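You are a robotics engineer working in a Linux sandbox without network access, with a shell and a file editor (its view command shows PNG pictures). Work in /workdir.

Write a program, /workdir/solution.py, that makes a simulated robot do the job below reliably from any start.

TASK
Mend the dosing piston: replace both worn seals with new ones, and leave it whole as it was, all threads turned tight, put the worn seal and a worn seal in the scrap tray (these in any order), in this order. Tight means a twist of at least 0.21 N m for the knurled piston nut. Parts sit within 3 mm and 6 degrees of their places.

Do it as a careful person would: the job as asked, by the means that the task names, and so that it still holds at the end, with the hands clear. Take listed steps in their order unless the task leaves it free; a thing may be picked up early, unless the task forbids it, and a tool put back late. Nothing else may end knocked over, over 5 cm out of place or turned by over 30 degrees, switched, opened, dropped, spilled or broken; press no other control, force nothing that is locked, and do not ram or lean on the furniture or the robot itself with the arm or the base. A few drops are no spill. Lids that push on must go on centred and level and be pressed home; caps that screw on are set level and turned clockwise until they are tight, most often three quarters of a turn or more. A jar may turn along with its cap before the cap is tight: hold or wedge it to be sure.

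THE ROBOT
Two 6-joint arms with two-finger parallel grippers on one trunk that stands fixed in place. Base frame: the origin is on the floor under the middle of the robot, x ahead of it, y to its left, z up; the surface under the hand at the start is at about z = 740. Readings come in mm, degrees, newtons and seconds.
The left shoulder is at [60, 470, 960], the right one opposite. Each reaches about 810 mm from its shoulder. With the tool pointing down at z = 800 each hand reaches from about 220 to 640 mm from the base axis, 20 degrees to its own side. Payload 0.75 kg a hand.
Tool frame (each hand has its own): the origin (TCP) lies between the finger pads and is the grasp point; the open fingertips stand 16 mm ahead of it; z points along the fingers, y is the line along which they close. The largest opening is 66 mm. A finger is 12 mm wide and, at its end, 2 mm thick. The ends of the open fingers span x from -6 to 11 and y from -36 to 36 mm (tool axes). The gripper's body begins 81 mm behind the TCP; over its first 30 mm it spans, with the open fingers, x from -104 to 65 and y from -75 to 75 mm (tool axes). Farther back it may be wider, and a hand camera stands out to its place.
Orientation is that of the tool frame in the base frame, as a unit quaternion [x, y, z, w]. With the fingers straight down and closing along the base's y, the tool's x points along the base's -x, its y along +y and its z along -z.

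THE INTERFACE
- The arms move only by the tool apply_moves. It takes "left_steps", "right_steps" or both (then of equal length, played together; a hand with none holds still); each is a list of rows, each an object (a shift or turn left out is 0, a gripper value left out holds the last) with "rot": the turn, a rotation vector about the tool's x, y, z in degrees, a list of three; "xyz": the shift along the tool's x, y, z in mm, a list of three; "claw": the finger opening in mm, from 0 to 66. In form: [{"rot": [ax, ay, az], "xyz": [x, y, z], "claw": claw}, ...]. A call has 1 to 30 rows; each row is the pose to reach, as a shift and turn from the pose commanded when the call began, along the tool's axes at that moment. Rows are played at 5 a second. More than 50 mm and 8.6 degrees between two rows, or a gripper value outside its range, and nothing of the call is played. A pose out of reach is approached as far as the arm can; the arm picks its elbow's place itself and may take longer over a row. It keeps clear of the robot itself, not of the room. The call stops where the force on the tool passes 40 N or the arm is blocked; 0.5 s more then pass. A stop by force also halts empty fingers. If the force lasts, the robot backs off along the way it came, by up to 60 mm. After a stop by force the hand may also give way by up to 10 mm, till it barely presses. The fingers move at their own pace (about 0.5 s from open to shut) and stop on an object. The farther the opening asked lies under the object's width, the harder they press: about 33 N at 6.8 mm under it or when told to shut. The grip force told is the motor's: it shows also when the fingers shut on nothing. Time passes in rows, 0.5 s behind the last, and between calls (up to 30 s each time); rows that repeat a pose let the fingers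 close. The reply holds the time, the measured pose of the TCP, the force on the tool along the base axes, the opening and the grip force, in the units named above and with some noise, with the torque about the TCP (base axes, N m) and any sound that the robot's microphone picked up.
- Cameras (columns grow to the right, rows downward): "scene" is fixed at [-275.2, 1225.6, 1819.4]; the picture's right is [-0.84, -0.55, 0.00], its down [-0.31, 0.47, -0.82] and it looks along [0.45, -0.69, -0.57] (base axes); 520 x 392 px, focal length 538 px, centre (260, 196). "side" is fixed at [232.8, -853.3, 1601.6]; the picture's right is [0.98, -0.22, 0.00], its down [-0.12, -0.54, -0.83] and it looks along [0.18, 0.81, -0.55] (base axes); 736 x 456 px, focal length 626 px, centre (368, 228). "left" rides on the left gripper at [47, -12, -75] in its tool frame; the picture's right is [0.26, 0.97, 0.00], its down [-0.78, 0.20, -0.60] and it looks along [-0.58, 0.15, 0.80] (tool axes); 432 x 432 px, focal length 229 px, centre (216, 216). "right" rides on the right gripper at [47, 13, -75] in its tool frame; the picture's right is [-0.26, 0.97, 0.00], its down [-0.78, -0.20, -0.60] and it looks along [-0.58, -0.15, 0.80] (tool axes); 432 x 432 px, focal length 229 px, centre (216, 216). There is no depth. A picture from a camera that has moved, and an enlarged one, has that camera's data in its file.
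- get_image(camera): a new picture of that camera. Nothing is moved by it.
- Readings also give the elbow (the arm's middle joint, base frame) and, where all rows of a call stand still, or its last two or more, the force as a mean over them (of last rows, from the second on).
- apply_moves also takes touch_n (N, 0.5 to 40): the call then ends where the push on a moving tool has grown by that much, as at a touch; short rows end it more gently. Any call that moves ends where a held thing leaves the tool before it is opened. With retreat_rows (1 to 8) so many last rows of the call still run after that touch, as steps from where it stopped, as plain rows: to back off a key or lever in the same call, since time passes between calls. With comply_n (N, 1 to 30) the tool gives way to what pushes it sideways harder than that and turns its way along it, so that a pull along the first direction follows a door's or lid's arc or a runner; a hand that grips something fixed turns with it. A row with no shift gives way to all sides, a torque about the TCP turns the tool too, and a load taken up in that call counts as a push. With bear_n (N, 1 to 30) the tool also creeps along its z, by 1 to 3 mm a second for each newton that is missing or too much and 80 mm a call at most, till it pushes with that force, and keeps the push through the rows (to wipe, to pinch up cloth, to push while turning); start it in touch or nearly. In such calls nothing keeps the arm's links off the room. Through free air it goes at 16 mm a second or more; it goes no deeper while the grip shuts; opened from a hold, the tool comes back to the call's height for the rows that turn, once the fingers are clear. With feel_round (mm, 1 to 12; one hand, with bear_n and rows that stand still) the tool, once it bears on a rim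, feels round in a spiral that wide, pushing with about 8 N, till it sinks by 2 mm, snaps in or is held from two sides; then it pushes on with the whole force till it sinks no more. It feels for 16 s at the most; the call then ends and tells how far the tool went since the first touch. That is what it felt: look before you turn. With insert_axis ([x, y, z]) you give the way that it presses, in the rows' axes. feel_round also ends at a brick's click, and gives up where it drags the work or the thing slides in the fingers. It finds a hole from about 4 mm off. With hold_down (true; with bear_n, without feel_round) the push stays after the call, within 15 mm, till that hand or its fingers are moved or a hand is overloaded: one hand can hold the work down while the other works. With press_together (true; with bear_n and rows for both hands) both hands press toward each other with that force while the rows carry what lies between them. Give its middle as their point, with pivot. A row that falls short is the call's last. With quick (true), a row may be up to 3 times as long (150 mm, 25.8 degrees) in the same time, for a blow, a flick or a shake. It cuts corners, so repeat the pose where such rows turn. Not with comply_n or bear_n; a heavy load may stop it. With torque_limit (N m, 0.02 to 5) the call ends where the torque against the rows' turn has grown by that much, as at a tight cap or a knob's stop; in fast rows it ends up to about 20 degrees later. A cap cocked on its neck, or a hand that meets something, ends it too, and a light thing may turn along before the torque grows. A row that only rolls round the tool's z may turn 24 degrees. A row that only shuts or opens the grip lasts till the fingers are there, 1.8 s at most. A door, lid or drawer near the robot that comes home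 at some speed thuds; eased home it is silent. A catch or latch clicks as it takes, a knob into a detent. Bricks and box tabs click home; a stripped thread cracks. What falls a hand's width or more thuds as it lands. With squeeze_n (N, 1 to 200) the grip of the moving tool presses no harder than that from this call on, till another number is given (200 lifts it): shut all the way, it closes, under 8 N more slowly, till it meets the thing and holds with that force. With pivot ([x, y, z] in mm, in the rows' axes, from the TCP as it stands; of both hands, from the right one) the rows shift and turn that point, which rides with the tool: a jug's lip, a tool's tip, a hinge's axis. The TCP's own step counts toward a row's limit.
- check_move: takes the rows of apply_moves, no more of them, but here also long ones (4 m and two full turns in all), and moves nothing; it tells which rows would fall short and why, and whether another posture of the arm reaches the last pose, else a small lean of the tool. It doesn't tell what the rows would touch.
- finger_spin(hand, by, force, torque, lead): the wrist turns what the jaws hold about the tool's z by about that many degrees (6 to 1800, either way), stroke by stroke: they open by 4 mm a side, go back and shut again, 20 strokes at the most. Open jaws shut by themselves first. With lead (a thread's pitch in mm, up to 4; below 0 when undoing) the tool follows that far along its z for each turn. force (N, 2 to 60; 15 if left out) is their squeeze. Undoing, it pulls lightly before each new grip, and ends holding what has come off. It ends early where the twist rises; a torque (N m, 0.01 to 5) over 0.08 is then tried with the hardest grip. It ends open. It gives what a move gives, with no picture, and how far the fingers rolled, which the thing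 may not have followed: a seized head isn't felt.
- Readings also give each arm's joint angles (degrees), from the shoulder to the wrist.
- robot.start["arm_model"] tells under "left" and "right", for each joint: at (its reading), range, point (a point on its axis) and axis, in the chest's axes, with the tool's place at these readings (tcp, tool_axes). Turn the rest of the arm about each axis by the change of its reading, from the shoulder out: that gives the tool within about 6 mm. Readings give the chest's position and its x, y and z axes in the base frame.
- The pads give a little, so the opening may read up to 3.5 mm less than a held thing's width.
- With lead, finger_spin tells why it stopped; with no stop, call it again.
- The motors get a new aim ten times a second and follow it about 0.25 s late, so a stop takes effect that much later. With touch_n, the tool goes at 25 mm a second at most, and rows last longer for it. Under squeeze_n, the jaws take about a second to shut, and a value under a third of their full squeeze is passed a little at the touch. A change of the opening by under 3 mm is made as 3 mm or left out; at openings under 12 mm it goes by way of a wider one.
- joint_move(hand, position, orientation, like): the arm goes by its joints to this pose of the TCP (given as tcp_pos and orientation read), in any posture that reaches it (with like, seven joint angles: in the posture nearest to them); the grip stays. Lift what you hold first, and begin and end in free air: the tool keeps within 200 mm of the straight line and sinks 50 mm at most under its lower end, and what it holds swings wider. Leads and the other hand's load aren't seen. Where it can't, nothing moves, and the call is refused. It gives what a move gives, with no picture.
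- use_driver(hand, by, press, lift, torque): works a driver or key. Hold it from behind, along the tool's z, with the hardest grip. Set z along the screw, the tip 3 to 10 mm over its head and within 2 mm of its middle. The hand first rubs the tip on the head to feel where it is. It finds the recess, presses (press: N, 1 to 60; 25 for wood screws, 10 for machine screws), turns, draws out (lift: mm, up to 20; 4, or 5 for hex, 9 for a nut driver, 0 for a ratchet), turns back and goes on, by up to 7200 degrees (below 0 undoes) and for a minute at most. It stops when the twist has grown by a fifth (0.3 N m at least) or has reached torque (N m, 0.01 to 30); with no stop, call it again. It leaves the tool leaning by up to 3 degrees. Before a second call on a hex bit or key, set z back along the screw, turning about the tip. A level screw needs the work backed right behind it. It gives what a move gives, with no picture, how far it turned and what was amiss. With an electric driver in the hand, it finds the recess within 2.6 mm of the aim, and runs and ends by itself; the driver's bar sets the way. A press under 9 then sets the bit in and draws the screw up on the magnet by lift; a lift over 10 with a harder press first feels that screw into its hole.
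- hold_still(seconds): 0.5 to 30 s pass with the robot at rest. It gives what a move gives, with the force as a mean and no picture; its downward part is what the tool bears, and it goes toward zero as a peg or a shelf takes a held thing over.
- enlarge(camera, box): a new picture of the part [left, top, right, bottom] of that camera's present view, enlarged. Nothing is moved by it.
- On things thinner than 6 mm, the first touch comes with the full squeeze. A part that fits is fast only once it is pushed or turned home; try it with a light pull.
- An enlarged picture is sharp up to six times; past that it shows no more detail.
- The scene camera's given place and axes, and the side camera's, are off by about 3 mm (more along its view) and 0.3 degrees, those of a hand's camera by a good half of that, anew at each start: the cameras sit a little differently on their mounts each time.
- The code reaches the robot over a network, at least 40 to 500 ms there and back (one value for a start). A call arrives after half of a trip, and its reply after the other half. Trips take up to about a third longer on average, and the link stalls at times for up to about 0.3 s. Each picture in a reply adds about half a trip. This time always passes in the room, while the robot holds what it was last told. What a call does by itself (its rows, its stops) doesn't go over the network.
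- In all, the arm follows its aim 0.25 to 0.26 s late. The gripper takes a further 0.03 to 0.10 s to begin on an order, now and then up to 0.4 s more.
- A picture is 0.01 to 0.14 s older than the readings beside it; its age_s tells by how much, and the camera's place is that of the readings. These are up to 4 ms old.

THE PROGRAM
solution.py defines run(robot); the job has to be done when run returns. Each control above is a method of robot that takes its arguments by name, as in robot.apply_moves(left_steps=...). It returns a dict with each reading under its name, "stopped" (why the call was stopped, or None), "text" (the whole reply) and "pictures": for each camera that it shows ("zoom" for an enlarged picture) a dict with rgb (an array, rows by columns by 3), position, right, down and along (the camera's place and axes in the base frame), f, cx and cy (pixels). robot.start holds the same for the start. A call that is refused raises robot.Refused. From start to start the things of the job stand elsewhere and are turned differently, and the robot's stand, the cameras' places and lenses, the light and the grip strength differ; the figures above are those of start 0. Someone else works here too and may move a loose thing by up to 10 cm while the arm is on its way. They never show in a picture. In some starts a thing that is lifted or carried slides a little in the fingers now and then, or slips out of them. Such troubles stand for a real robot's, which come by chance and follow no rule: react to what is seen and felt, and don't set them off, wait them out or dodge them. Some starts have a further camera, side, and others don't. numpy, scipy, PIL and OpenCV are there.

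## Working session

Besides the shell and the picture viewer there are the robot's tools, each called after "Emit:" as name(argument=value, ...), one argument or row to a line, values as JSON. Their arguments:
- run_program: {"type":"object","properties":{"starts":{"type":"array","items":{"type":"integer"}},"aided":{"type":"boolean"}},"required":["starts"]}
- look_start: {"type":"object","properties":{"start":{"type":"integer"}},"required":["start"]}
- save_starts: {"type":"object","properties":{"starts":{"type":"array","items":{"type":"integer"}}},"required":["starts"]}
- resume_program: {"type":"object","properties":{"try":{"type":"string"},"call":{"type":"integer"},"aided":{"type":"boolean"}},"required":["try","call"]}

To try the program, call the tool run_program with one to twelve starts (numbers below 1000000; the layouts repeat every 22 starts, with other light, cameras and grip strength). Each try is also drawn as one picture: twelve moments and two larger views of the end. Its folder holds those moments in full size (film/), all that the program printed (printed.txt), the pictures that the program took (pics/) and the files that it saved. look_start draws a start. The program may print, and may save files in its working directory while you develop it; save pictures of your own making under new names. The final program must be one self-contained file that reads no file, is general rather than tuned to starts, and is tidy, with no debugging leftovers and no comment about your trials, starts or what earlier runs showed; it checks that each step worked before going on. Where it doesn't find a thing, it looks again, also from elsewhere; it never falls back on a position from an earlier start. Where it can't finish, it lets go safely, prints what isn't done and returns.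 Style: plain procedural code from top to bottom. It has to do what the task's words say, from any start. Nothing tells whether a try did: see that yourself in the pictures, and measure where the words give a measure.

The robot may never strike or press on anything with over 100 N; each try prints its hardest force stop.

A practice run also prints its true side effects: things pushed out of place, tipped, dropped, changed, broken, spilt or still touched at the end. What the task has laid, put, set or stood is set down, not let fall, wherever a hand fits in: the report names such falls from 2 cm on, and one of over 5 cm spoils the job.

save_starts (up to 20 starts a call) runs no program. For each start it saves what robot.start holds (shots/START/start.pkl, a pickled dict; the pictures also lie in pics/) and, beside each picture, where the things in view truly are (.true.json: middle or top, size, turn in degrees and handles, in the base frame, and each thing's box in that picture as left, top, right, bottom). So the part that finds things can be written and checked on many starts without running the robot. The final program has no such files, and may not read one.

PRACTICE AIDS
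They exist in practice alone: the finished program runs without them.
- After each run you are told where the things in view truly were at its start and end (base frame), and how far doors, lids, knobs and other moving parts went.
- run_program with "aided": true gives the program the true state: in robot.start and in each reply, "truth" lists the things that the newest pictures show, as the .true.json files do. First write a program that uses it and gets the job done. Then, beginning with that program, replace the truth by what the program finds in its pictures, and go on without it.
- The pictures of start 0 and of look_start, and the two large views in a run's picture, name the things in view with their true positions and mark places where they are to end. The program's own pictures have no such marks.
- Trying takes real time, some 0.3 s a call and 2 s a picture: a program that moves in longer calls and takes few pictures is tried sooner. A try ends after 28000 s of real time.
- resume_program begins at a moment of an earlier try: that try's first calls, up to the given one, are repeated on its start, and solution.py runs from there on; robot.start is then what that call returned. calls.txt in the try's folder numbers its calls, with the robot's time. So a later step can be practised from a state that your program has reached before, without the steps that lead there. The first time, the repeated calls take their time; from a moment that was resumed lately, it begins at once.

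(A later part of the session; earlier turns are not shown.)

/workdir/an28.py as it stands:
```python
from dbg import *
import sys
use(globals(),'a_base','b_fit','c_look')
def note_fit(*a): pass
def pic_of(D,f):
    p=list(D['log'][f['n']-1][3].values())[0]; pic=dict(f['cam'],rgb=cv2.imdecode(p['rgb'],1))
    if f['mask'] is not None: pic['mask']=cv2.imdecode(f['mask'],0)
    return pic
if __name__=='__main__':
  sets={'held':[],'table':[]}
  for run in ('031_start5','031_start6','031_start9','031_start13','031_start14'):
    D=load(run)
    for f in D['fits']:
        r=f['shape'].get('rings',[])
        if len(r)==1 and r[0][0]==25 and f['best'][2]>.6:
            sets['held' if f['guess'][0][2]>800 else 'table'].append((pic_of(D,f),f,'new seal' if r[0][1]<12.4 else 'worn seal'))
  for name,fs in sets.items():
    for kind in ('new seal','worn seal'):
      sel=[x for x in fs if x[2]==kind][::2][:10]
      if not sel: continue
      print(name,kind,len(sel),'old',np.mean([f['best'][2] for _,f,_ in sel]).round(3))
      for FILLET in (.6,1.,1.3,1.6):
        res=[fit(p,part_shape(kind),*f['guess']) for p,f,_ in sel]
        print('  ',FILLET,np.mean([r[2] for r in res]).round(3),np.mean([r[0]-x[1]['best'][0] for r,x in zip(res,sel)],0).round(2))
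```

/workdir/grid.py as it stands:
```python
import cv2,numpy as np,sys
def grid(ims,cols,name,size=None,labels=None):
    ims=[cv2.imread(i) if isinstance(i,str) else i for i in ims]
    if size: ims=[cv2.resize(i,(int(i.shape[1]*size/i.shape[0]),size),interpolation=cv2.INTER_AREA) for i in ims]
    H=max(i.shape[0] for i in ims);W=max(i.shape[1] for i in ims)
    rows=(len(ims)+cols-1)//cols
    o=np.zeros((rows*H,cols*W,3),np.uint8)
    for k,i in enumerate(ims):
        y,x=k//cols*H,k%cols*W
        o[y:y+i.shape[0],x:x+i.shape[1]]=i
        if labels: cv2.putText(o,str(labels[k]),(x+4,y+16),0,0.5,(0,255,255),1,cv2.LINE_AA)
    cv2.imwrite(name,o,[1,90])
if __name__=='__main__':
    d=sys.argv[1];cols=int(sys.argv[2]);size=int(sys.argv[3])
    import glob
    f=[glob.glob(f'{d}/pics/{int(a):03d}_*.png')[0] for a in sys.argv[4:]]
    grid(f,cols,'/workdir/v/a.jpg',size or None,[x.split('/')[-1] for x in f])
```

```bash
cd /workdir && cat src/e_plan.py src/f_move.py
```

```text
# ---------------------------------------------------------------- reach and room

CRUISE, LOOKOUT = 922., 1035.       # heights at which the hand clears the piston, and the leaflet too
HOVER = 55.
SLIGHT_LEANS, ALL_LEANS = range(-8, 15, 2), range(-28, 45, 2)


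def box_points(xs, ys, zs):
    return np.stack(np.meshgrid(*[np.linspace(a, b, int((b - a) / 12) + 2) for a, b in (xs, ys, zs)]), -1).reshape(-1, 3)


@functools.cache
def hand_points(hand, width):
    """Points all over the gripper, in the tool's frame: rail, its plate, camera, bracket, motor, wrist and fingers."""
    camera = (-27, -2) if hand == 'left' else (2, 27)
    points = [box_points(*box) for box in (
        ((-20, 20), (-75, 75), (-100, -76)), ((-30, 30), (-50, 50), (-100, -92)), ((20, 66), camera, (-93, -71)),
        ((-110, -30), (-25, 25), (-137, -96)), ((-25, 25), (-19, 19), (-135, -100)), ((-30, 30), (-30, 30), (-200, -135)))]
    for side in (-1, 1):
        corners = finger_corners(width, side)
        points += [np.linspace(corners[k], corners[k + 4], 8) for k in range(8)] + [corners[8:] * [.7, 1, 1.25]]
    return np.vstack(points)


def clearance(points, target):
    """The least distance from these points to the robot's platform, the table and the things on it, but for one at the target."""
    height = points[:, 2] - (S['piston'][2] - FLANGE)
    posts = [(55, 8), (39, 37), (25, FLANGE + SEATS[min(S['count'], 4)]), (12, FLANGE + SLEEVE), (15 if S['count'] == 5 else 5, FLANGE + SEATS[5])]
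    posts = [(S['piston'], radius, top) for radius, top in posts]
    posts += [(part['place'], PARTS[part['kind']][0], 17) for part in S['loose'] if length((part['place'] - target)[:2]) > 15]
    gaps = [np.maximum(length(points[:, :2] - place[:2]) - radius, height - top) for place, radius, top in posts]
    gaps.append(np.where(length((points - target)[:, :2]) > 60, height, np.inf))
    centre, axes = S['tray']
    gaps.append(np.maximum(np.abs((np.abs((points - centre) @ axes[:, :2]) - TRAY_HALF + 1.5).max(1)) - 1.5, height - TRAY_RIM))
    foot, axes, half = S['leaflet']
    behind, sideways = ((points - foot) @ axes[:, :2]).T
    gaps.append(np.max([.3 * height - behind, np.abs(sideways) - half, height - 270], 0))
    gaps.append(np.maximum(points[:, 0] - 182, np.abs(height - 73) - 22))
    return np.min(gaps)


def grip_for(kind, lean=0., side=0):
    """Where a part's base and its axis lie in the tool's frame when it is taken with this lean: across it, or by its wall on one side."""
    (outer, bore, height), sine, cosine = PARTS[kind], np.sin(np.radians(lean)), np.cos(np.radians(lean))
    axis, pad = np.array([-sine, 0, -cosine]), np.array([1 if kind == 'nut' else 3.5, side * (outer + bore) / 2, 11.5])
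    return pad - axis * (2.5 + .32 * height + 3 * abs(sine)) + abs(side) * 6 * sine * np.array([cosine, 0, -sine]), axis


def by_wall(grip):
    return abs(grip[0][1]) > 12


def lean_of(grip):
    return np.degrees(np.arccos(min(1, -grip[1][2])))


def holding_pose(hand, place, grip, yaw):
    """The pose in which a part that is held with this grip stands level at this place."""
    R = upright(hand, place, yaw)
    R = tilt_to(R @ grip[1]).T @ R
    return place - R @ grip[0], R


def wide_for(kind, grip, place):
    """The opening of the fingers before and after this grip on a part at this place."""
    return 33 if by_wall(grip) else min(56 if in_tray(place) else WIDEST, 2 * PARTS[kind][0] + 20)


def reaches(hand, p, R, margin):
    """Tells whether the arm can go straight down to this pose, and a little farther."""
    return length(p - HAND * R[:, 2] - SHOULDER[hand]) < 640 and all(posture(hand, p + up * UP, R, margin) is not None for up in (-5, 30))


def best_way(hand, kind, place, grips):
    """The easiest way to take or leave a part at this place, with its cost, which is endless if there is no room or reach."""
    failed = [way['yaw'] for way in S['failed'] if way['hand'] == hand and length(way['place'] - place) < 25]
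    ways = [(3 * lean_of(grip) + 90 * by_wall(grip) + .15 * abs(yaw) + 80 * sum(abs(yaw - other) < 35 for other in failed), grip, yaw)
            for grip in grips for yaw in range(-150, 151, 10)]
    best = {'cost': np.inf}
    for cost, grip, yaw in sorted(ways, key=lambda way: way[0]):
        if cost >= best['cost']:
            break
        p, R = holding_pose(hand, place, grip, yaw)
        if not reaches(hand, p, R, 4):
            continue
        body = hand_points(hand, wide_for(kind, grip, place))
        room = clearance(body @ R.T + p, place)
        for up in (HOVER / 2, HOVER, 2 * HOVER) if room > 3 else ():
            above, turned = within_reach(hand, p + up * UP, R)
            room = min(room, clearance(body @ turned.T + above, place))
        cost += 10 * max(0, 20 - room) + 15 * max(0, 8 - room)
        if room > 3 and cost < best['cost']:
            best = {'cost': cost, 'hand': hand, 'place': place, 'grip': grip, 'yaw': yaw, 'room': room}
    return best


def cheapest(ways):
    return min([{'cost': np.inf}] + list(ways), key=lambda way: way['cost'])


def piston_grips(kind):
    """The grips with which the working hand can put this part on the piston."""
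    hand, top = S['worker'], S['piston'] + UP * (STUD + 5)
    grips = [grip_for(kind, lean) for lean in SLIGHT_LEANS]
    grips = [grip for grip in grips if posture(hand, *holding_pose(hand, top, grip, 0), 1) is not None] or grips[-1:]
    return {hand: [min(grips, key=lean_of)] if kind == 'nut' else grips}


def tray_spots():
    """The free ends of the tray, and its middle."""
    centre, axes = S['tray']
    spots = []
    for along in (-28, 28, 0):
        spot = centre + axes @ [along, 0, TRAY_FLOOR]
        nearest = min([np.inf] + [length((part['place'] - spot)[:2]) for part in S['loose'] if in_tray(part['place'])])
        if not 10 < nearest < 50:
            spots.append((spot + UP * 11 * (nearest <= 10), 300 * (along == 0 or nearest <= 10)))
    return spots


def tray_way(hand, grips):
    ways = [(best_way(hand, 'worn seal', spot, grips), extra) for spot, extra in tray_spots()]
    return cheapest(dict(way, cost=way['cost'] + extra) for way, extra in ways)


def tray_grips():
    """The grips with which each hand can lay a worn seal in the tray about as well as can be."""
    grips = [grip_for('worn seal', lean) for lean in ALL_LEANS[::2]]
    costs = {hand: [tray_way(hand, [grip])['cost'] for grip in grips] for hand in SHOULDER}
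    limit = min(min(row) for row in costs.values()) + 70
    return {hand: [grip for grip, cost in zip(grips, costs[hand]) if cost < limit] for hand in SHOULDER}


def all_grips(kind):
    sides = (0, -1, 1) if PARTS[kind][1] > 10 else (0,)
    return dict.fromkeys(SHOULDER, [grip_for(kind, lean, side) for side in sides for lean in ALL_LEANS])


def next_grips(kind):
    return tray_grips() if kind == 'worn seal' else piston_grips(kind)


def taking_way(kind, place, grips):
    """The easiest way to take a part with one of the grips that are listed for each hand."""
    ways = [best_way(hand, kind, place, grips[hand]) for hand in grips]
    return cheapest(dict(way, cost=way['cost'] + 60 * (way.get('hand') != S['active'])) for way in ways)


def parking_way(hand, kind, grip, grips):
    """The way to a free spot of the table where this grip can leave a part, and one of those grips can take it again."""
    spots, room = S['spots']
    for part in S['loose']:
        room = np.minimum(room, length(spots[:, :2] - part['place'][:2]) - PARTS[part['kind']][0])
    for place in S['shunned']:
        room = np.minimum(room, length(spots[:, :2] - place[:2]))
    away = length(spots[:, :2] - S['piston'][:2])
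    reach = np.max([length(spots[:, :2] - SHOULDER[arm][:2]) for arm in (hand, min(grips, key=lambda arm: -len(grips[arm])))], 0)
    costs = 6 * np.maximum(0, 55 - room) + 2 * np.maximum(0, 125 - away) + np.maximum(0, reach - 560) + .15 * away
    best, count, S['count'] = {'cost': np.inf}, S['count'], len(NEW_STACK)
    for score, spot in peaks(spots, np.where((room > 36) & (away > 85), 1000 - costs, 0), 40, 18):
        if 1000 - score + 3 * lean_of(grip) < best['cost']:
            way = best_way(hand, kind, spot, [grip])
            if 1000 - score + way['cost'] < best['cost']:
                again = min(1000, cheapest(best_way(arm, kind, spot, grips[arm]) for arm in grips)['cost'])
                best = cheapest([best, dict(way, cost=1000 - score + way['cost'] + again)])
    S['count'] = count
    return best


# ---------------------------------------------------------------- getting about and taking stock

def rise(hand, height=CRUISE):
    """Goes straight up."""
    p, R = pose(hand)
    for z in (min(p[2] + 30, height), height):
        if pose(hand)[0][2] < z - 10:
            glide(hand, *within_reach(hand, np.r_[p[:2], z], R), last=12)
    if S['adrift'][hand]:
        jump(hand, joints(hand))


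def travel(hand, p, R, claw=None):
    """Goes to a pose by way of the cruising height."""
    rise(hand)
    for goal, last in [(np.r_[p[:2], CRUISE], 12)] * int(p[2] < CRUISE - 30) + [(p, 3)]:
        if not glide(hand, *within_reach(hand, goal, R), claw, last):
            raise Trouble('the arm was stopped on its way')


def withdraw(hand):
    """Takes an arm out of the way."""
    rest = SHOULDER[hand] + [200, 0, 140]
    rise(hand, LOOKOUT)
    travel(hand, rest, upright(hand, rest), WIDEST)


def lookout(hand, target, back=0., sideways=0.):
    """A place high over the target, or as near to that as the arm reaches with its fingers down."""
    out = min(length((target - SHOULDER[hand])[:2]), 510) - back
    return np.r_[(SHOULDER[hand] + arm_axes(hand, target) @ [out, sideways, 0])[:2], LOOKOUT]


def sight_piston(hand, guess):
    """Finds the piston from two lookouts, whose difference tells the error of the hand's heading. Gives its place or None."""
    stands, sights = [], []
    for back, spread, doubt in ((90, 34, 8), (0, 16, 4)):
        p = lookout(hand, guess, back)
        travel(hand, p, upright(hand, p), WIDEST)
        if hand not in S['aligned']:
            align_camera(hand)
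        guess = measure(hand, look(hand, guess + UP * 20, 40 + spread), piston_shape(S['count']), guess, spread, doubt)
        if guess is None:
            return None
        stands.append(pose(hand)[0])
        sights.append(guess - stands[-1])
    heading = np.degrees(np.angle(complex(*(stands[1] - stands[0])[:2]) / complex(*(sights[0] - sights[1])[:2])))
    correction = turn([0, 0, np.clip(heading, -8, 8)])
    S['tilt'][hand] = correction @ S['tilt'][hand]
    note('  heading', hand, heading, stands[1] + correction @ sights[1])  #D
    return stands[1] + correction @ sights[1]


def activate(hand):
    """Only one arm is over the table at a time."""
    for other in SHOULDER:
        if other != hand and S['active'] in (other, None):
            withdraw(other)
    S['active'] = hand


def take_turn(hand):
    """Lets this hand work. At its first turn it finds its bearings by the piston."""
    activate(hand)
    if hand not in S['aligned']:
        place = sight_piston(hand, S['piston'])
        if place is not None:
            S['shift'][hand] += S['piston'] - place
            note('  shift', hand, S['shift'][hand])  #D


def find_piston():
    """Picks out the piston in the fixed cameras' pictures, or failing that from elsewhere, and makes sure with a hand's camera."""
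    fixed = [camera for camera in ('scene', 'side') if camera in S['robot'].start['pictures']]
    pictures = [S['robot'].start['pictures'][camera] for camera in fixed]
    for searcher, y in (('left', 250), ('right', -250), ('left', 0), (None, None)):
        candidates = [candidate for picture in pictures for candidate in piston_candidates(picture)]
        for _, guess in peaks(np.array([c[1] for c in candidates]), np.array([c[0] for c in candidates]), 2, 30):
            hand = min(SHOULDER, key=lambda arm: length(guess - SHOULDER[arm]))
            note('candidate', _, guess, hand)  #D
            activate(hand)
            S['worker'], S['piston'] = hand, sight_piston(hand, guess)
            if S['piston'] is not None:
                return
        if searcher:
            activate(searcher)
            travel(searcher, np.array([330, y, 1080]), turn([0, 180, 0]), WIDEST)
            pictures = [look(searcher)] + [call('get_image', camera=camera)['pictures'][camera] for camera in fixed]
    raise Trouble('the piston is not found')


def see_piston(hand, recount=False):
    """Measures the piston's place from close above, and counts the parts on it if they are in doubt."""
    S['tilt'][hand] = S.get('piston_tilt', S['tilt'][hand])
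    for yaw in (0, 70, -70):
        top = S['piston'] + UP * STUD
        travel(hand, top + UP * 36, upright(hand, top, yaw), WIDEST)
        picture = look(hand, top - UP * 14, 45)
        if recount:
            S['count'], S['gap'] = stack_in(picture)
        place = measure(hand, picture, piston_shape(S['count'], S['gap']), S['piston'], 6)
        if place is not None:
            S['piston'], S['piston_tilt'] = place, S['tilt'][hand]
            return
    raise Trouble('the piston is not seen as it should be')


def loose_kinds():
    """The parts that have to lie somewhere on the table."""
    kinds = WORN_STACK + ['new seal'] * 2
    for kind in stack()[:S['count']] + ([S['held']['kind']] if S['held'] else []):
        kinds.remove(kind)
    return kinds


def survey(hand):
    """Maps the table round the piston: the leaflet, the tray, the loose parts and the free spots."""
    kinds, pictures = loose_kinds(), []
    for back, sideways in ((0, 0), (70, 120), (70, -120)):
        p = lookout(hand, S['piston'], back, sideways)
        for yaw in (-120, 0, 120):
            travel(hand, p, upright(hand, p, yaw))
            pictures.append(without_held(hand, look(hand)))
        bare, paper = table_cells(pictures)
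        S['leaflet'], S['tray'] = leaflet_in(bare, paper), tray_in(pictures) or S['tray']
        if S['tray']:
            S['loose'] = parts_in(pictures, bare, kinds)
            if sum(part['quality'] > .66 for part in S['loose']) == len(kinds):
                break
    if not S['tray']:
        raise Trouble('the scrap tray is not found')
    S['spots'] = free_spots(bare)
    note_survey(pictures, bare, paper)  #D


def back_off(hand):
    """Frees the hand: lets go of what does not come along at a light pull, and goes up."""
    if pose(hand)[0][2] < CRUISE - 10 and not (S['held'] and creep(hand, 10) > FREE):
        release(hand, WIDEST)
    rise(hand)


def take_stock():
    """Finds out how things stand, at the start and after any trouble. It ends with empty hands."""
    if S['piston'] is None:
        find_piston()
    back_off(S['active'])
    if S['held']:
        survey(S['active'])
        park(S['active'])
    take_turn(S['worker'])
    see_piston(S['worker'], recount=True)
    survey(S['worker'])
```

```bash
cd /workdir && cat src/g_task.py src/z_debug.py; cat b1.sh ed.py final.py summ.sh sv.py
```

```text
# ---------------------------------------------------------------- taking and leaving parts

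def grasp(hand, kind, grip, p):
    """Brings the open fingers to p, shuts them, gently if the part is soft, and checks by their opening that they hold it."""
    if not settle(hand, p, .9, 1.8 if kind == 'nut' else 1.3):
        raise Trouble('the fingers do not get round the ' + kind)
    soft = 'seal' in kind and p[2] < S['piston'][2] - FLANGE / 2
    outer, bore, _ = PARTS[kind]
    relax(hand, 0, 9 if soft else 4, squeeze_n=5 if soft else 200)
    note('  shut', kind, opening(hand), S['reading'][hand + '_finger_force'], pose(hand)[0] - p)  #D
    if not -7 < opening(hand) - (outer - bore + 4 if by_wall(grip) else 2 * outer) < 1.5:
        raise Trouble('the fingers did not shut on the ' + kind)
    S['held'] = {'kind': kind, 'meant': grip, 'grip': grip, 'width': opening(hand), 'baulked': False}


def release(hand, width):
    S['held'] = None
    relax(hand)
    relax(hand, width, 2)


def pick_up(part, grips):
    """Takes a part from the table with one of these grips. It is measured twice on the way down."""
    kind = part['kind']
    for _ in range(3):
        planned, way = part['place'], taking_way(kind, part['place'], grips)
        note_way('pick', kind, way)  #D
        if way['cost'] == np.inf:
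            raise Trouble('there is no way to take the ' + kind)
        hand, grip, yaw = way['hand'], way['grip'], way['yaw']
        take_turn(hand)
        travel(hand, *holding_pose(hand, planned + UP * HOVER, grip, yaw), wide_for(kind, grip, planned))
        see_part(hand, part, 22)
        if length((part['place'] - planned)[:2]) < max(5, way['room'] - 8) and reaches(hand, *holding_pose(hand, part['place'], grip, yaw), 2):
            break
    S['failed'].append(way)
    glide(hand, *within_reach(hand, *holding_pose(hand, part['place'] + UP * 16, grip, yaw)), last=3)
    see_part(hand, part, 5)
    p, R = within_reach(hand, *holding_pose(hand, part['place'], grip, yaw))
    glide(hand, p + UP, R)
    grasp(hand, kind, grip, p)
    S['failed'].pop()
    S['loose'] = [other for other in S['loose'] if other is not part]
    return hand


def fetch(kind, parts):
    """Takes the one of these parts that is hardest to get at. If no grip that suits its next use reaches it, it is moved first."""
    if not parts:
        raise Trouble('the %s is not found' % kind)
    grips, any_grips = next_grips(kind), all_grips(kind)
    cost, part = max(((taking_way(kind, part['place'], grips)['cost'], part) for part in parts), key=lambda pair: pair[0])
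    if cost > 150 and taking_way(kind, part['place'], any_grips)['cost'] + 80 < cost:
        park(pick_up(part, any_grips))
        part = S['loose'][-1]
    return pick_up(part, grips)


def look_past(hand, place, yaw):
    """Goes to where the camera sees a place past the held part."""
    R = upright(hand, place, yaw)
    travel(hand, *within_reach(hand, np.r_[place[:2], CRUISE] - R[:, 0] * 30, R, place))


def set_down(hand, place, yaw):
    """Lowers the held part till it stands at this place, and lets go. A part that is stopped early at a second place too hangs low."""
    held = S['held']
    p, R = holding_pose(hand, place, held['meant'], yaw)
    glide(hand, *within_reach(hand, p + UP * 30, R), last=3)
    glide(hand, *within_reach(hand, p + UP * 6, R), last=2, fastest=8)
    creep(hand, p[2] - 12 - pose(hand)[0][2], 6)
    note('  down', pose(hand)[0] - p)  #D
    if pose(hand)[0][2] > p[2] + 8 and not held['baulked']:
        S['shunned'].append(place)
        held['baulked'] = True
        raise Trouble('the %s does not come to stand' % held['kind'])
    p, R = pose(hand)
    S['loose'].append({'kind': held['kind'], 'place': np.r_[(p + R @ held['meant'][0])[:2], place[2]]})
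    release(hand, wide_for(held['kind'], held['meant'], place))


def park(hand):
    """Sets the held part down on a free spot of the table."""
    held = S['held']
    rise(hand)
    way = parking_way(hand, held['kind'], held['meant'], next_grips(held['kind']))
    note_way('park', held['kind'], way)  #D
    if way['cost'] == np.inf:
        raise Trouble('there is no free spot on the table')
    look_past(hand, way['place'], way['yaw'])
    picture = without_held(hand, look(hand, way['place'], 90))
    near = grid_points(way['place'], 50, CELL, way['place'][2]).reshape(-1, 3)
    near = near[length(near - way['place']) < 50]
    note('  spot', [ring_scores(picture, kind, near).max().round(2) for kind in {part['kind'] for part in S['loose']}])  #D
    if any(ring_scores(picture, kind, near).max() > .62 for kind in {part['kind'] for part in S['loose']}):
        raise Trouble('a part lies on the spot that was free')
    travel(hand, *holding_pose(hand, way['place'] + UP * HOVER, held['meant'], way['yaw']))
    set_down(hand, way['place'], way['yaw'])


# ---------------------------------------------------------------- the nut

def nut_pose(hand, place, angle):
    """The pose for a grip on the nut with the wrist at this angle."""
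    return within_reach(hand, *holding_pose(hand, place, grip_for('nut'), -angle), place + UP * 8)


def twist(hand):
    return -np.array(S['reading'][hand + '_ft_torque']) @ tool(hand)[1][:, 2]


def grip_nut(hand, angle):
    """Rolls the open hand to this angle, measures the nut's height, centres on it and shuts."""
    roll(hand, angle, 42)
    seat = S['piston'] + UP * SEATS[4]
    guess = seat + UP * S['gap']
    place, _, quality = fit(look(hand, guess + UP * 12, 30), part_shape('nut'), guess, np.eye(3), [4, 4, 4, 2, 2, 0])
    note('  nut', place - seat, quality, pose(hand)[0] - seat, np.degrees(pose(hand)[1][:2, 2]))  #D
    if quality < GOOD:
        raise Trouble('the nut is not seen')
    S['gap'] = place[2] - seat[2]
    p, R = nut_pose(hand, place, angle)
    if length(R[:, 2] - pose(hand)[1][:, 2]) > .03:
        glide(hand, p, R)
    grasp(hand, 'nut', grip_for('nut'), p)


def reach_nut(hand, angle):
    see_piston(hand)
    p, R = nut_pose(hand, S['piston'] + UP * (SEATS[4] + S['gap']), angle)
    glide(hand, *within_reach(hand, np.r_[p[:2], pose(hand)[0][2]], R), last=8)
    glide(hand, p, R, 50)


def undo_nut(hand):
    """Turns the nut off stroke by stroke, and ends holding it."""
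    reach_nut(hand, STROKE)
    for _ in range(14):
        grip_nut(hand, STROKE)
        roll(hand, -STROKE)
        note('  undone', joints(hand)[5], twist(hand), opening(hand))  #D
        S['gap'] += PITCH * STROKE / 180
        if S['gap'] > 6.5 and creep(hand, 10) > FREE:
            S['count'], S['gap'] = 4, 0.
            return
        release(hand, 42)
    raise Trouble('the nut does not come off')


def start_nut(hand):
    """Gives the nut its first turn on the thread, and tells whether it then holds against a light pull."""
    roll(hand, STROKE)
    note('  started', twist(hand))  #D
    if creep(hand, 10) > FREE:
        glide(hand, pose(hand)[0] + UP * 8, pose(hand)[1])
        return False
    p, R = pose(hand)
    S['count'], S['gap'] = 5, (p + R @ S['held']['grip'][0] - S['piston'])[2] - SEATS[4]
    release(hand, 42)
    return True


def turn_home(hand, drag, before):
    """One stroke on the nut, in steps that shrink as it comes home. Gives the greatest twist that the wrist's motor felt."""
    angle, most = -STROKE, 0.
    grip_nut(hand, angle)
    while angle < STROKE and most < TIGHT:
        angle = min(STROKE, angle + (2 * STROKE if S['gap'] > 2.5 else 46 if max(most, before) < .12 else 15))
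        roll(hand, angle)
        felt = twist(hand) - drag
        note('  turn', angle, joints(hand)[5], felt, opening(hand))  #D
        if felt < most - .1:
            break
        most = max(most, felt)
    release(hand, 42)
    S['gap'] -= PITCH * (angle + STROKE) / 360
    return most


def tighten(hand):
    reach_nut(hand, -STROKE)
    roll(hand, -STROKE - 10)
    roll(hand, -STROKE)
    drag, most = twist(hand), 0.
    note('  drag', drag)  #D
    for _ in range(14):
        before, most = most, turn_home(hand, drag, most)
        if most >= TIGHT or min(most, before) >= TIGHT_ENOUGH:
            if S['gap'] > 1.5:
                undo_nut(hand)
                raise Trouble('the nut was stuck before it was home')
            S['gap'], S['tight'] = 0., True
            print('The nut is tight with %.2f N m.' % most)
            return
    raise Trouble('the nut does not get tight')


# ---------------------------------------------------------------- the stack

def take_off(hand):
    """Lifts the top part off the piston."""
    see_piston(hand)
    kind, seat = WORN_STACK[S['count'] - 1], SEATS[S['count'] - 1]
    grip = min(piston_grips(kind)[hand], key=lean_of)
    p, R = holding_pose(hand, S['piston'] + UP * seat, grip, 0)
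    glide(hand, p + UP, R, WIDEST)
    grasp(hand, kind, grip, p)
    p = pose(hand)[0] + UP * (STUD + 5 - seat)
    glide(hand, *within_reach(hand, p, R, margin=0), last=5, fastest=6)
    if pose(hand)[0][2] < p[2] - 5:
        raise Trouble('the %s does not come off' % kind)
    S['count'] -= 1


def line_up(hand):
    """Measures the held part and the spindle in one picture from the side, then holds the part level over the spindle."""
    held, point, S['tilt'][hand] = S['held'], S['piston'] + UP * 35, S['piston_tilt']
    meant, R = held['meant'], holding_pose(hand, point, held['meant'], 0)[1]
    travel(hand, *within_reach(hand, point - R @ [37, 0, 64], R, point))
    picture = measure_held(hand, look(hand, point + (pose(hand)[0] - point) * .5, 60))
    place = measure(hand, picture, piston_shape(S['count']), S['piston'], 8, 3)
    if place is None:
        raise Trouble('the piston is not seen as it should be')
    if held['kind'] == 'nut' and (length(held['grip'][1] - meant[1]) > .1 or length((held['grip'][0] - meant[0])[:2]) > 3):
        raise Trouble('the nut lies askew in the fingers')
    S['piston'] = place
    glide(hand, *entry_pose(hand, STUD + 12), last=5)


def entry_pose(hand, height):
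    place = S['piston'] + UP * height
    return within_reach(hand, *holding_pose(hand, place, S['held']['grip'], 0), place)


def spindle_masked(picture, base):
    """The picture with what stands of the spindle over this height masked."""
    spindle = [(12, SLEEVE)] * int(base < SLEEVE) + [(4.9, base), (4.9, STUD)]
    return masked(picture, np.vstack([circle(*c)[:, :3] for c in spindle]) + S['piston']) if base < STUD else picture


def see_through(hand, height):
    """Measures the held part just over the spindle, and the piston past it and through its bore."""
    held, picture = S['held'], look(hand, S['piston'] + UP * (height + 4), 42)
    measure_held(hand, spindle_masked(picture, height + 4 + PARTS[held['kind']][2]))
    (p, R), (outer, bore, thick), shape = pose(hand), PARTS[held['kind']], piston_shape(S['count'])
    centre, tilt = p + R @ held['grip'][0], tilt_to(R @ held['grip'][1])
    points, eye = (shape['edges'][:, :3] + S['piston'] - centre) @ tilt, (picture['position'] - centre) @ tilt
    shape['edges'] = shape['edges'][~hidden(points, eye, {'rings': [(outer + 1.2, bore - .6, 0, thick)]})]
    place, tilt, quality = fit(picture, shape, S['piston'], np.eye(3), [3.5, 3.5, 1.5, 1, 1, 0])
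    note('  through', place - S['piston'], turn_vector(tilt)[:2], quality)  #D
    if quality > GOOD:
        S['piston'] = np.r_[(place + tilt[:, 2] * height)[:2], S['piston'][2]]


def has_entered(hand, height):
    """Tells whether the held part is down to this height on the spindle. A seal can give way in its gentle grip, so it is measured."""
    (p, R), held = pose(hand), S['held']
    base = (p + R @ held['grip'][0] - S['piston'])[2]
    if base < height and held['kind'] == 'new seal':
        measure_held(hand, spindle_masked(look(hand, S['piston'] + UP * (base + 8), 42), base + PARTS['new seal'][2]))
        return (p + R @ held['grip'][0] - S['piston'])[2] < height + 2 and (R @ held['grip'][1])[2] > np.cos(np.radians(10))
    return base < height


def put_on(hand):
    """Puts the held part on the piston. Before each try, its bore and the spindle are measured from close by."""
    kind = S['held']['kind']
    height, depth = (SLEEVE, 5.2) if PARTS[kind][1] > 10 else (STUD, 1 if kind == 'nut' else 4)
    line_up(hand)
    for offset in ([0, 0], [0, 0], [1.2, 0], [-.6, 1], [-.6, -1]):
        glide(hand, *entry_pose(hand, height + 4), fastest=32 if kind == 'nut' else 8)
        see_through(hand, height)
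        p, R = entry_pose(hand, height)
        if length(turn_vector(R @ pose(hand)[1].T)) > 2.5:
            glide(hand, p + UP * 4, R)
        settle(hand, p + np.r_[offset, 4], .5, 3.)
        creep(hand, p[2] - max(depth, 3) - 3.5 - pose(hand)[0][2])
        note('  entered', pose(hand)[0] - p)  #D
        if not has_entered(hand, height - depth):
            glide(hand, p + UP * 11, R, last=5)
        elif kind != 'nut':
            return push_home(hand, R)
        elif start_nut(hand):
            return
    raise Trouble('the %s does not go onto the spindle' % kind)


def push_home(hand, R):
    """Slides the held part down the spindle to its seat, and lets go."""
    held = S['held']
    seated = (S['piston'] - R @ held['grip'][0])[2] + SEATS[S['count']]
    creep(hand, max(-9, seated - pose(hand)[0][2]))
    for depth in (1, 6):
        if pose(hand)[0][2] > seated + 1.5:
            glide(hand, np.r_[pose(hand)[0][:2], seated - depth], R, last=2, fastest=5)
    note('  seated', pose(hand)[0][2] - seated, S['reading'][hand + '_contact_force'])  #D
    if pose(hand)[0][2] > seated + 5:
        raise Trouble('the %s does not go home' % held['kind'])
    release(hand, WIDEST)
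    S['count'] += 1


def strip_piston():
    hand = S['worker']
    while not S['stripped']:
        checkpoint('strip %d' % S['count'])  #D
        if S['count'] == 0:
            see_piston(hand, recount=True)
            S['stripped'] = S['count'] == 0
        else:
            (undo_nut if S['count'] == 5 else take_off)(hand)
            park(hand)


def build_piston():
    while S['count'] < 5:
        checkpoint('build %d' % S['count'])  #D
        kind, count = NEW_STACK[S['count']], S['count']
        hand = fetch(kind, [part for part in S['loose'] if part['kind'] == kind])
        put_on(hand)
        see_piston(hand, recount=True)
        if S['count'] != count + 1:
            raise Trouble('the %s is not seen on the piston' % kind)
    if not S['tight']:
        checkpoint('tighten')  #D
        tighten(S['worker'])


# ---------------------------------------------------------------- the tray, and the whole job

def unscrapped():
    return [part for part in S['loose'] if part['kind'] == 'worn seal' and not in_tray(part['place'])]


def see_tray(hand):
    """Measures the tray's rim, seen past the held part."""
    centre, axes = S['tray']
    place, turned, quality = fit(without_held(hand, look(hand)), tray_shape(), centre, axes, [14, 14, 3, .5, .5, 6])
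    note('  tray rim', place - centre, turn_vector(turned @ axes.T), quality)  #D
    if quality < GOOD:
        raise Trouble('the tray is not where it was')
    S['tray'] = np.r_[place[:2], centre[2]], tilt_to(turned[:, 2]).T @ turned


def scrap_seals():
    while unscrapped():
        checkpoint('scrap')  #D
        hand = fetch('worn seal', unscrapped())
        grip = S['held']['grip']
        rise(hand)
        look_past(hand, S['tray'][0], tray_way(hand, [grip]).get('yaw', 0))
        see_tray(hand)
        way = tray_way(hand, [grip])
        note_way('tray', 'worn seal', way)  #D
        if way['cost'] == np.inf:
            raise Trouble('there is no way into the tray')
        spot = (way['place'] - S['tray'][0]) @ S['tray'][1]
        travel(hand, *holding_pose(hand, way['place'] + UP * HOVER, grip, way['yaw']))
        see_tray(hand)
        set_down(hand, S['tray'][0] + S['tray'][1] @ spot, way['yaw'])


def undone():
    """What is still to be done, as far as is known."""
    scrapped = [part for part in S['loose'] if part['kind'] == 'worn seal' and in_tray(part['place'])]
    steps = (('taking the worn seals off', S['stripped']), ('building the piston up with new seals', S['stripped'] and S['count'] == 5),
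             ('tightening the nut', S['tight']), ('laying both worn seals in the scrap tray', len(scrapped) == 2))
    return [step for step, done in steps if not done]


def let_go():
    """Sets down whatever is still held, and takes the arm away."""
    for step in (back_off, park, withdraw):
        try:
            if S['active'] and (S['held'] or step is not park):
                step(S['active'])
        except Trouble as trouble:
            print('Trouble in letting go: %s.' % trouble)


def run(robot):
    S.update(robot=robot, reading=robot.start, active=None, aligned=set(), held=None, camera={}, aim={},
             adrift={hand: True for hand in SHOULDER},
             bias={hand: np.zeros(6) for hand in SHOULDER}, tilt={hand: np.eye(3) for hand in SHOULDER}, shift={hand: np.zeros(3) for hand in SHOULDER},
             piston=None, count=5, gap=0., stripped=False, tight=False, tray=None, loose=[], shunned=[], failed=[])
    skip = resumed(robot)  #D
    for hand in SHOULDER:
        if skip: break  #D
        p, R = tool(hand)
        S['camera'][hand], S['aim'][hand] = placed(robot.start['pictures'][hand], -p @ R, R.T), joints(hand)
    for _ in range(ROUNDS):
        try:
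            if skip: skip = False  #D
            else:  #D
                pass  #D
                take_stock()  #D
            stop_early()  #D
#F          take_stock()
            if not undone():
                break
            strip_piston()
            build_piston()
            scrap_seals()
        except Trouble as trouble:
            print('Trouble: %s. Taking stock again.' % trouble)
            note('TROUBLE', trouble)  #D
        except Early: break  #D
        except Exception: dump(); raise  #D
    let_go()
    print('Not done: %s.' % ', '.join(undone()) if undone() else 'The piston is mended and the worn seals are in the scrap tray.')
    dump()  #D
import pickle as _pickle, os as _os, time as _time
np.set_printoptions(precision=2, suppress=True, linewidth=220)
LOG, MOVES, FITS, SURVEYS, BASE, T0 = [], [], [], [], [0], _time.time()
OUT = open('log.txt', 'w')
class Early(Exception): pass
def stop_early():
    if _os.path.exists('/workdir/early'): raise Early()
def note(*a):
    print('%4d %6.1f' % (len(LOG) + BASE[0], S['reading']['clock']), *[round(float(x), 2) if isinstance(x, float) else x for x in a], file=OUT, flush=True)
def record(control, arguments, reply):
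    pics = {c: dict(p, rgb=cv2.imencode('.png', p['rgb'])[1]) for c, p in reply.get('pictures', {}).items()}
    LOG.append((control, arguments, {a: b for a, b in reply.items() if a != 'pictures'}, pics, {a: b for a, b in S['reading'].items() if a not in ('pictures', 'truth')}))
    if 'heard' in reply.get('text', ''):
        note('HEARD', [t for t in reply['text'].split('\n') if 'heard' in t])
def note_move(hand, p, q, heading, last):
    MOVES.append((len(LOG), hand, p, q, heading, last, tool(hand)[0], joints(hand), S['aim'][hand], opening(hand)))
def note_way(what, kind, w):
    note(what.upper(), kind, 'none' if w['cost'] == np.inf else '%s %s cost %d lean %d yaw %d room %d' % (w['hand'], w['place'].round(), w['cost'], -np.degrees(np.arcsin(w['grip'][1][0])), w['yaw'], w['room']))
def note_survey(pictures, bare, paper):
    SURVEYS.append(dict(n=len(LOG), pictures=[dict(p, rgb=None, mask=cv2.imencode('.png', p['mask'])[1]) for p in pictures], bare=bare, paper=paper,
                        S=_pickle.loads(_pickle.dumps({k: v for k, v in S.items() if k not in ('robot', 'reading', 'camera')})), kinds=loose_kinds()))
def dump():
    note('END real %.0f s, cpu %.0f s' % (_time.time() - T0, _time.process_time()))
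    _pickle.dump(dict(log=LOG, moves=MOVES, fits=FITS, surveys=SURVEYS), open('log.pkl', 'wb'))
def note_fit(picture, shape, guess, guess_R, spread, best):
    FITS.append(dict(n=picture.get('n'), cam={k: v for k, v in picture.items() if k not in ('rgb', 'mask')}, mask=cv2.imencode('.png', picture['mask'])[1] if 'mask' in picture else None, shape={k: (v.astype(np.float32) if k == 'edges' else v) for k, v in shape.items()}, guess=(guess, guess_R, spread), best=best))
def checkpoint(name):
    note('CHECKPOINT', name)
    _pickle.dump({k: ({a: b for a, b in v.items() if a != 'pictures'} if k == 'reading' else v) for k, v in S.items() if k != 'robot'}, open('cp_%d.pkl' % (len(LOG) + BASE[0]), 'wb'))
def resumed(robot):
    if robot.start['clock'] < 5: return False
    f = open('/workdir/resume.txt').read().split()
    S.update(_pickle.load(open('/workdir/runs/%s/cp_%s.pkl' % tuple(f[:2]), 'rb')), robot=robot); BASE[0] = int(f[1])
    return True
./build.sh src/a_base.py src/b_fit.py src/c_look.py src/d_spot.py src/e_plan.py src/f_move.py src/g_task.py src/z_debug.py
import re
FILES={'A':'a_base','B':'b_fit','C':'c_look','D':'d_spot','E':'e_plan','F':'f_move','G':'g_task','Z':'z_debug'}
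def path(k): return '/workdir/src/%s.py'%FILES[k]
def sub(k,a,b,n=1):
    s=open(path(k)).read(); assert a in s,(k,a); open(path(k),'w').write(s.replace(a,b,n))
def func(k,name,new):
    s=open(path(k)).read(); m=re.search(r'^def %s\(.*?(?=\n\n\n|\n*\Z)'%name,s,re.S|re.M); assert m,name
    new=new.strip('\n')
    s=s[:m.start()]+new+s[m.end():] if new else (s[:m.start()]+s[m.end()+3:] if m.end()+3<len(s) else s[:m.start()-2])
    open(path(k),'w').write(s)
import re,ast,sys
names=['a_base','b_fit','c_look','d_spot','e_plan','f_move','g_task']
out=[]
for n in names:
    for l in open('src/%s.py'%n).read().split('\n')[:-1]:
        if l.rstrip().endswith('#D'): continue
        if l.startswith('#F'): l='  '+l[2:]
        out.append(l)
s='\n'.join(out)+'\n'
t=ast.parse(s)
# undefined / unused names
import builtins
defined=set(dir(builtins)); used=set()
for n in ast.walk(t):
    if isinstance(n,(ast.FunctionDef,ast.ClassDef)): defined.add(n.name)
    elif isinstance(n,ast.Name):
        (used if isinstance(n.ctx,ast.Load) else defined).add(n.id)
    elif isinstance(n,ast.arg): defined.add(n.arg)
    elif isinstance(n,(ast.Import,ast.ImportFrom)):
        for a in n.names: defined.add(a.asname or a.name)
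    elif isinstance(n,ast.ExceptHandler) and n.name: defined.add(n.name)
print('undefined',used-defined,'unused',defined-used-set(dir(builtins)))
for f in ast.walk(t):
    if isinstance(f,ast.FunctionDef):
        st={n.id for n in ast.walk(f) if isinstance(n,ast.Name) and isinstance(n.ctx,ast.Store)}|{a.arg for a in f.args.args}
        ld={n.id for n in ast.walk(f) if isinstance(n,ast.Name) and isinstance(n.ctx,ast.Load)}
        if st-ld-{'_'}: print('  unused in',f.name,st-ld-{'_'})
open('solution.py','w').write(s); print(len(out),'lines, longest',max(map(len,out)))
#!/bin/bash
# one-line-per-event summary of a run
for d in runs/$1_start*; do echo "== $d $(grep END $d/log.txt | cut -c1-50)"; grep -B2 "TROUBLE\|STOPPED\|HEARD" $d/log.txt | grep -v "^--\|leaflet\|  tray [0-9]\|spotted" | sed 's/  */ /g' | cut -c1-125 | head -${2:-20}; done
from dbg import *
import sys
use(globals(),'a_base','b_fit','c_look','d_spot','e_plan')
def survey_pics(D,sv):
    P={p['n']:p for p in pics(D)}
    return [dict(p,rgb=P[p['n']]['rgb'],mask=cv2.imdecode(p['mask'],0)) for p in sv['pictures']]
def tile(run,k=0):
    D=load(run); sv=D['surveys'][k]; S.update(sv['S']); pictures=survey_pics(D,sv)
    cells=map_cells(); col,seen=top_views(pictures,cells)
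    d=np.array([((cells-p['position'])@p['along'])/length(cells-p['position']) for p in pictures])*seen
    im=np.take_along_axis(col,d.argmax(0)[None,...,None],0)[0]*seen.any(0)[...,None]; im=np.ascontiguousarray(im[:,:,::-1]).astype(np.uint8)
    for c in cv2.findContours(sv['bare'].astype(np.uint8),cv2.RETR_LIST,cv2.CHAIN_APPROX_NONE)[0]: cv2.polylines(im,[c],True,(0,255,0),1)
    uv=lambda p:tuple(int(round(v)) for v in ((p[:2]-S['piston'][:2]+MAP_HALF)/CELL)[::-1])
    for p in S['loose']: cv2.circle(im,uv(p['place']),int(PARTS[p['kind']][0]/CELL),(0,255,255),1)
    c,a=S['tray']; cv2.polylines(im,[np.array([uv(c+a@[x*70,y*50,0]) for x,y in((1,1),(1,-1),(-1,-1),(-1,1))])],True,(255,255,0),1)
    c,a,h=S['leaflet']; cv2.line(im,uv(c+a[:,1]*h),uv(c-a[:,1]*h),(255,0,255),2)
    im=np.ascontiguousarray(im[::-1,::-1]); cv2.putText(im,run[-8:],(3,14),0,.5,(255,255,255),1); return im
if __name__=='__main__':
    T=[tile(r.split(':')[0],int((r+':0').split(':')[1])) for r in sys.argv[1:]]
    n=min(4,len(T)); T+=[T[0]*0]*(-len(T)%n)
    cv2.imwrite('v/a.jpg',np.vstack([np.hstack(T[i:i+n]) for i in range(0,len(T),n)]))
```

```bash
cd /workdir && cat an27.py; timeout 550 python3 an27.py 2>&1 | cut -c1-170 | tail -30; cat dbg.py | head -60; ls runs | tail -12; df -h . | tail -1
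```

```text
import pickle,glob,sys
names=('new seal','worn seal','guide ring','follower plate','knurled piston nut')
for d in sorted(glob.glob('runs/0%s_start*'%sys.argv[1])):
    try: L=pickle.load(open(d+'/log.pkl','rb'))['log']
    except Exception: continue
    seen={}
    for i,l in enumerate(L):
        for x in l[2].get('truth',[]) or []:
            if x['name'] in names and x.get('tilt',0)>25: seen.setdefault(x['name'],[]).append((i+1,x['tilt'],x['centre']))
    if seen: print(d,{k:(v[0],v[-1]) for k,v in seen.items()})
Traceback (most recent call last):
  File "/workdir/an27.py", line 3, in <module>
    for d in sorted(glob.glob('runs/0%s_start*'%sys.argv[1])):
                                                ~~~~~~~~^^^
IndexError: list index out of range
import pickle,cv2,numpy as np,glob
from grid import grid
from scipy.spatial.transform import Rotation
np.set_printoptions(precision=2,suppress=True,linewidth=220)
def load(run):
    return pickle.load(open(glob.glob(f'/workdir/runs/{run}')[0]+'/log.pkl','rb'))
def pics(D):
    out=[]
    for i,l in enumerate(D['log']):
        for c,p in l[3].items():
            out.append(dict(p,rgb=cv2.imdecode(p['rgb'],1),n=i+1,reading=l[4],cam=l[1]['camera'],truth=l[2].get('truth')))
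    return out
def bgr(p): return np.ascontiguousarray(p['rgb'][:,:,::-1])
def use(g,*names):
    g.update(note=lambda *a:None,note_fit=lambda *a:None)
    for n in names: exec(open(f'/workdir/src/{n}.py').read(),g)
def draw(g,pic,shape,c,R,k=2,im=None):
    if im is None: im=cv2.resize(bgr(pic),None,fx=k,fy=k,interpolation=cv2.INTER_CUBIC)
    for u in g['visible_edges'](pic,shape,c,R)[1]: cv2.circle(im,tuple((((u+.5)*k-.5)*16).astype(int)),14,(0,255,0),-1,cv2.LINE_AA,4)
    return im
def intool(pic,h):
    r=pic['reading']; p=np.array(r[h+'_tcp_pos']);R=Rotation.from_quat(r[h+'_orientation']).as_matrix()
    return dict(pic,position=(pic['position']-p)@R,**{k:np.array(pic[k])@R for k in('right','down','along')})
def ray(c,uv): return c['along']+(uv[0]+.5-c['cx'])/c['f']*c['right']+(uv[1]+.5-c['cy'])/c['f']*c['down']
import json
def filepic(run,n):
    f=glob.glob(f'/workdir/runs/{run}/pics/{n:03d}_*.png')[0]
    c={k:(np.array(v) if isinstance(v,list) else v) for k,v in json.load(open(f[:-3]+'json')).items()}
    return dict(c,rgb=np.ascontiguousarray(cv2.imread(f)[:,:,::-1]))
029_start5
029_start6
029_start9
030_start21
031_start10
031_start12
031_start13
031_start14
031_start4
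031_start5
031_start6
031_start9
/dev/vda        252G  4.5G   77G   6% /
```

```bash
cd /workdir && timeout 550 python3 an27.py '[23]?' 2>&1 | cut -c1-220 | tail -30; cat an29.py | head -30
```

```text
runs/021_start1 {'new seal': ((220, 26, [477.0, 43.0, 943.0]), (220, 26, [477.0, 43.0, 943.0]))}
runs/022_start11 {'knurled piston nut': ((96, 40, [485.0, 212.0, 879.0]), (129, 39, [485.0, 212.0, 879.0]))}
runs/024_start0 {'new seal': ((197, 31, [638.0, 346.0, 906.0]), (198, 31, [639.0, 346.0, 906.0]))}
runs/024_start21 {'new seal': ((407, 26, [394.0, 161.0, 851.0]), (407, 26, [394.0, 161.0, 851.0]))}
runs/027_start21 {'new seal': ((128, 31, [395.0, 160.0, 851.0]), (159, 31, [395.0, 160.0, 851.0]))}
runs/031_start10 {'knurled piston nut': ((432, 90, [252.0, 151.0, 755.0]), (664, 90, [254.0, 147.0, 754.0]))}
from an28 import *
import time
ims=[];lab=[]
def test(run,n,kind,z,tilts,spread=6,show=True):
    D=load(run); f=[f for f in D['fits'] if f['n']==n][0]; pic=pic_of(D,f); g=f['guess'][0]
    if kind=='nut' and n==98: g=g-UP*57
    t=time.process_time(); m,a,q=askew_in(pic,kind,g+UP*z,spread,tilts)
    print(run,n,kind,(m-g).round(1),a.round(2),round(np.degrees(np.arccos(a[2]))),round(q,2),round(time.process_time()-t,1))
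    if show: ims.append(draw(globals(),pic,part_shape(kind,-PARTS[kind][2]/2),m,tilt_to(a))); lab.append('%d %.2f'%(n,q))
for n in (416,421,437): test('024_start21',n,'new seal',37,(22,38))
for n in (98,103,126): test('022_start11',n,'nut',64,(22,38))
for n in (453,477): test('031_start10',n,'nut',15,(90,),22)
grid(ims,4,'v/a.jpg',400,lab)
D=load('031_start6'); ns=sorted({f['n'] for f in D['fits'] if sum(g['n']==f['n'] for g in D['fits'])>8}); print(ns)
for n in ns:
    for kind,z in (('new seal',37),('guide ring',38),('nut',64),('follower plate',62)): test('031_start6',n,kind,z,(22,38),show=False)
```

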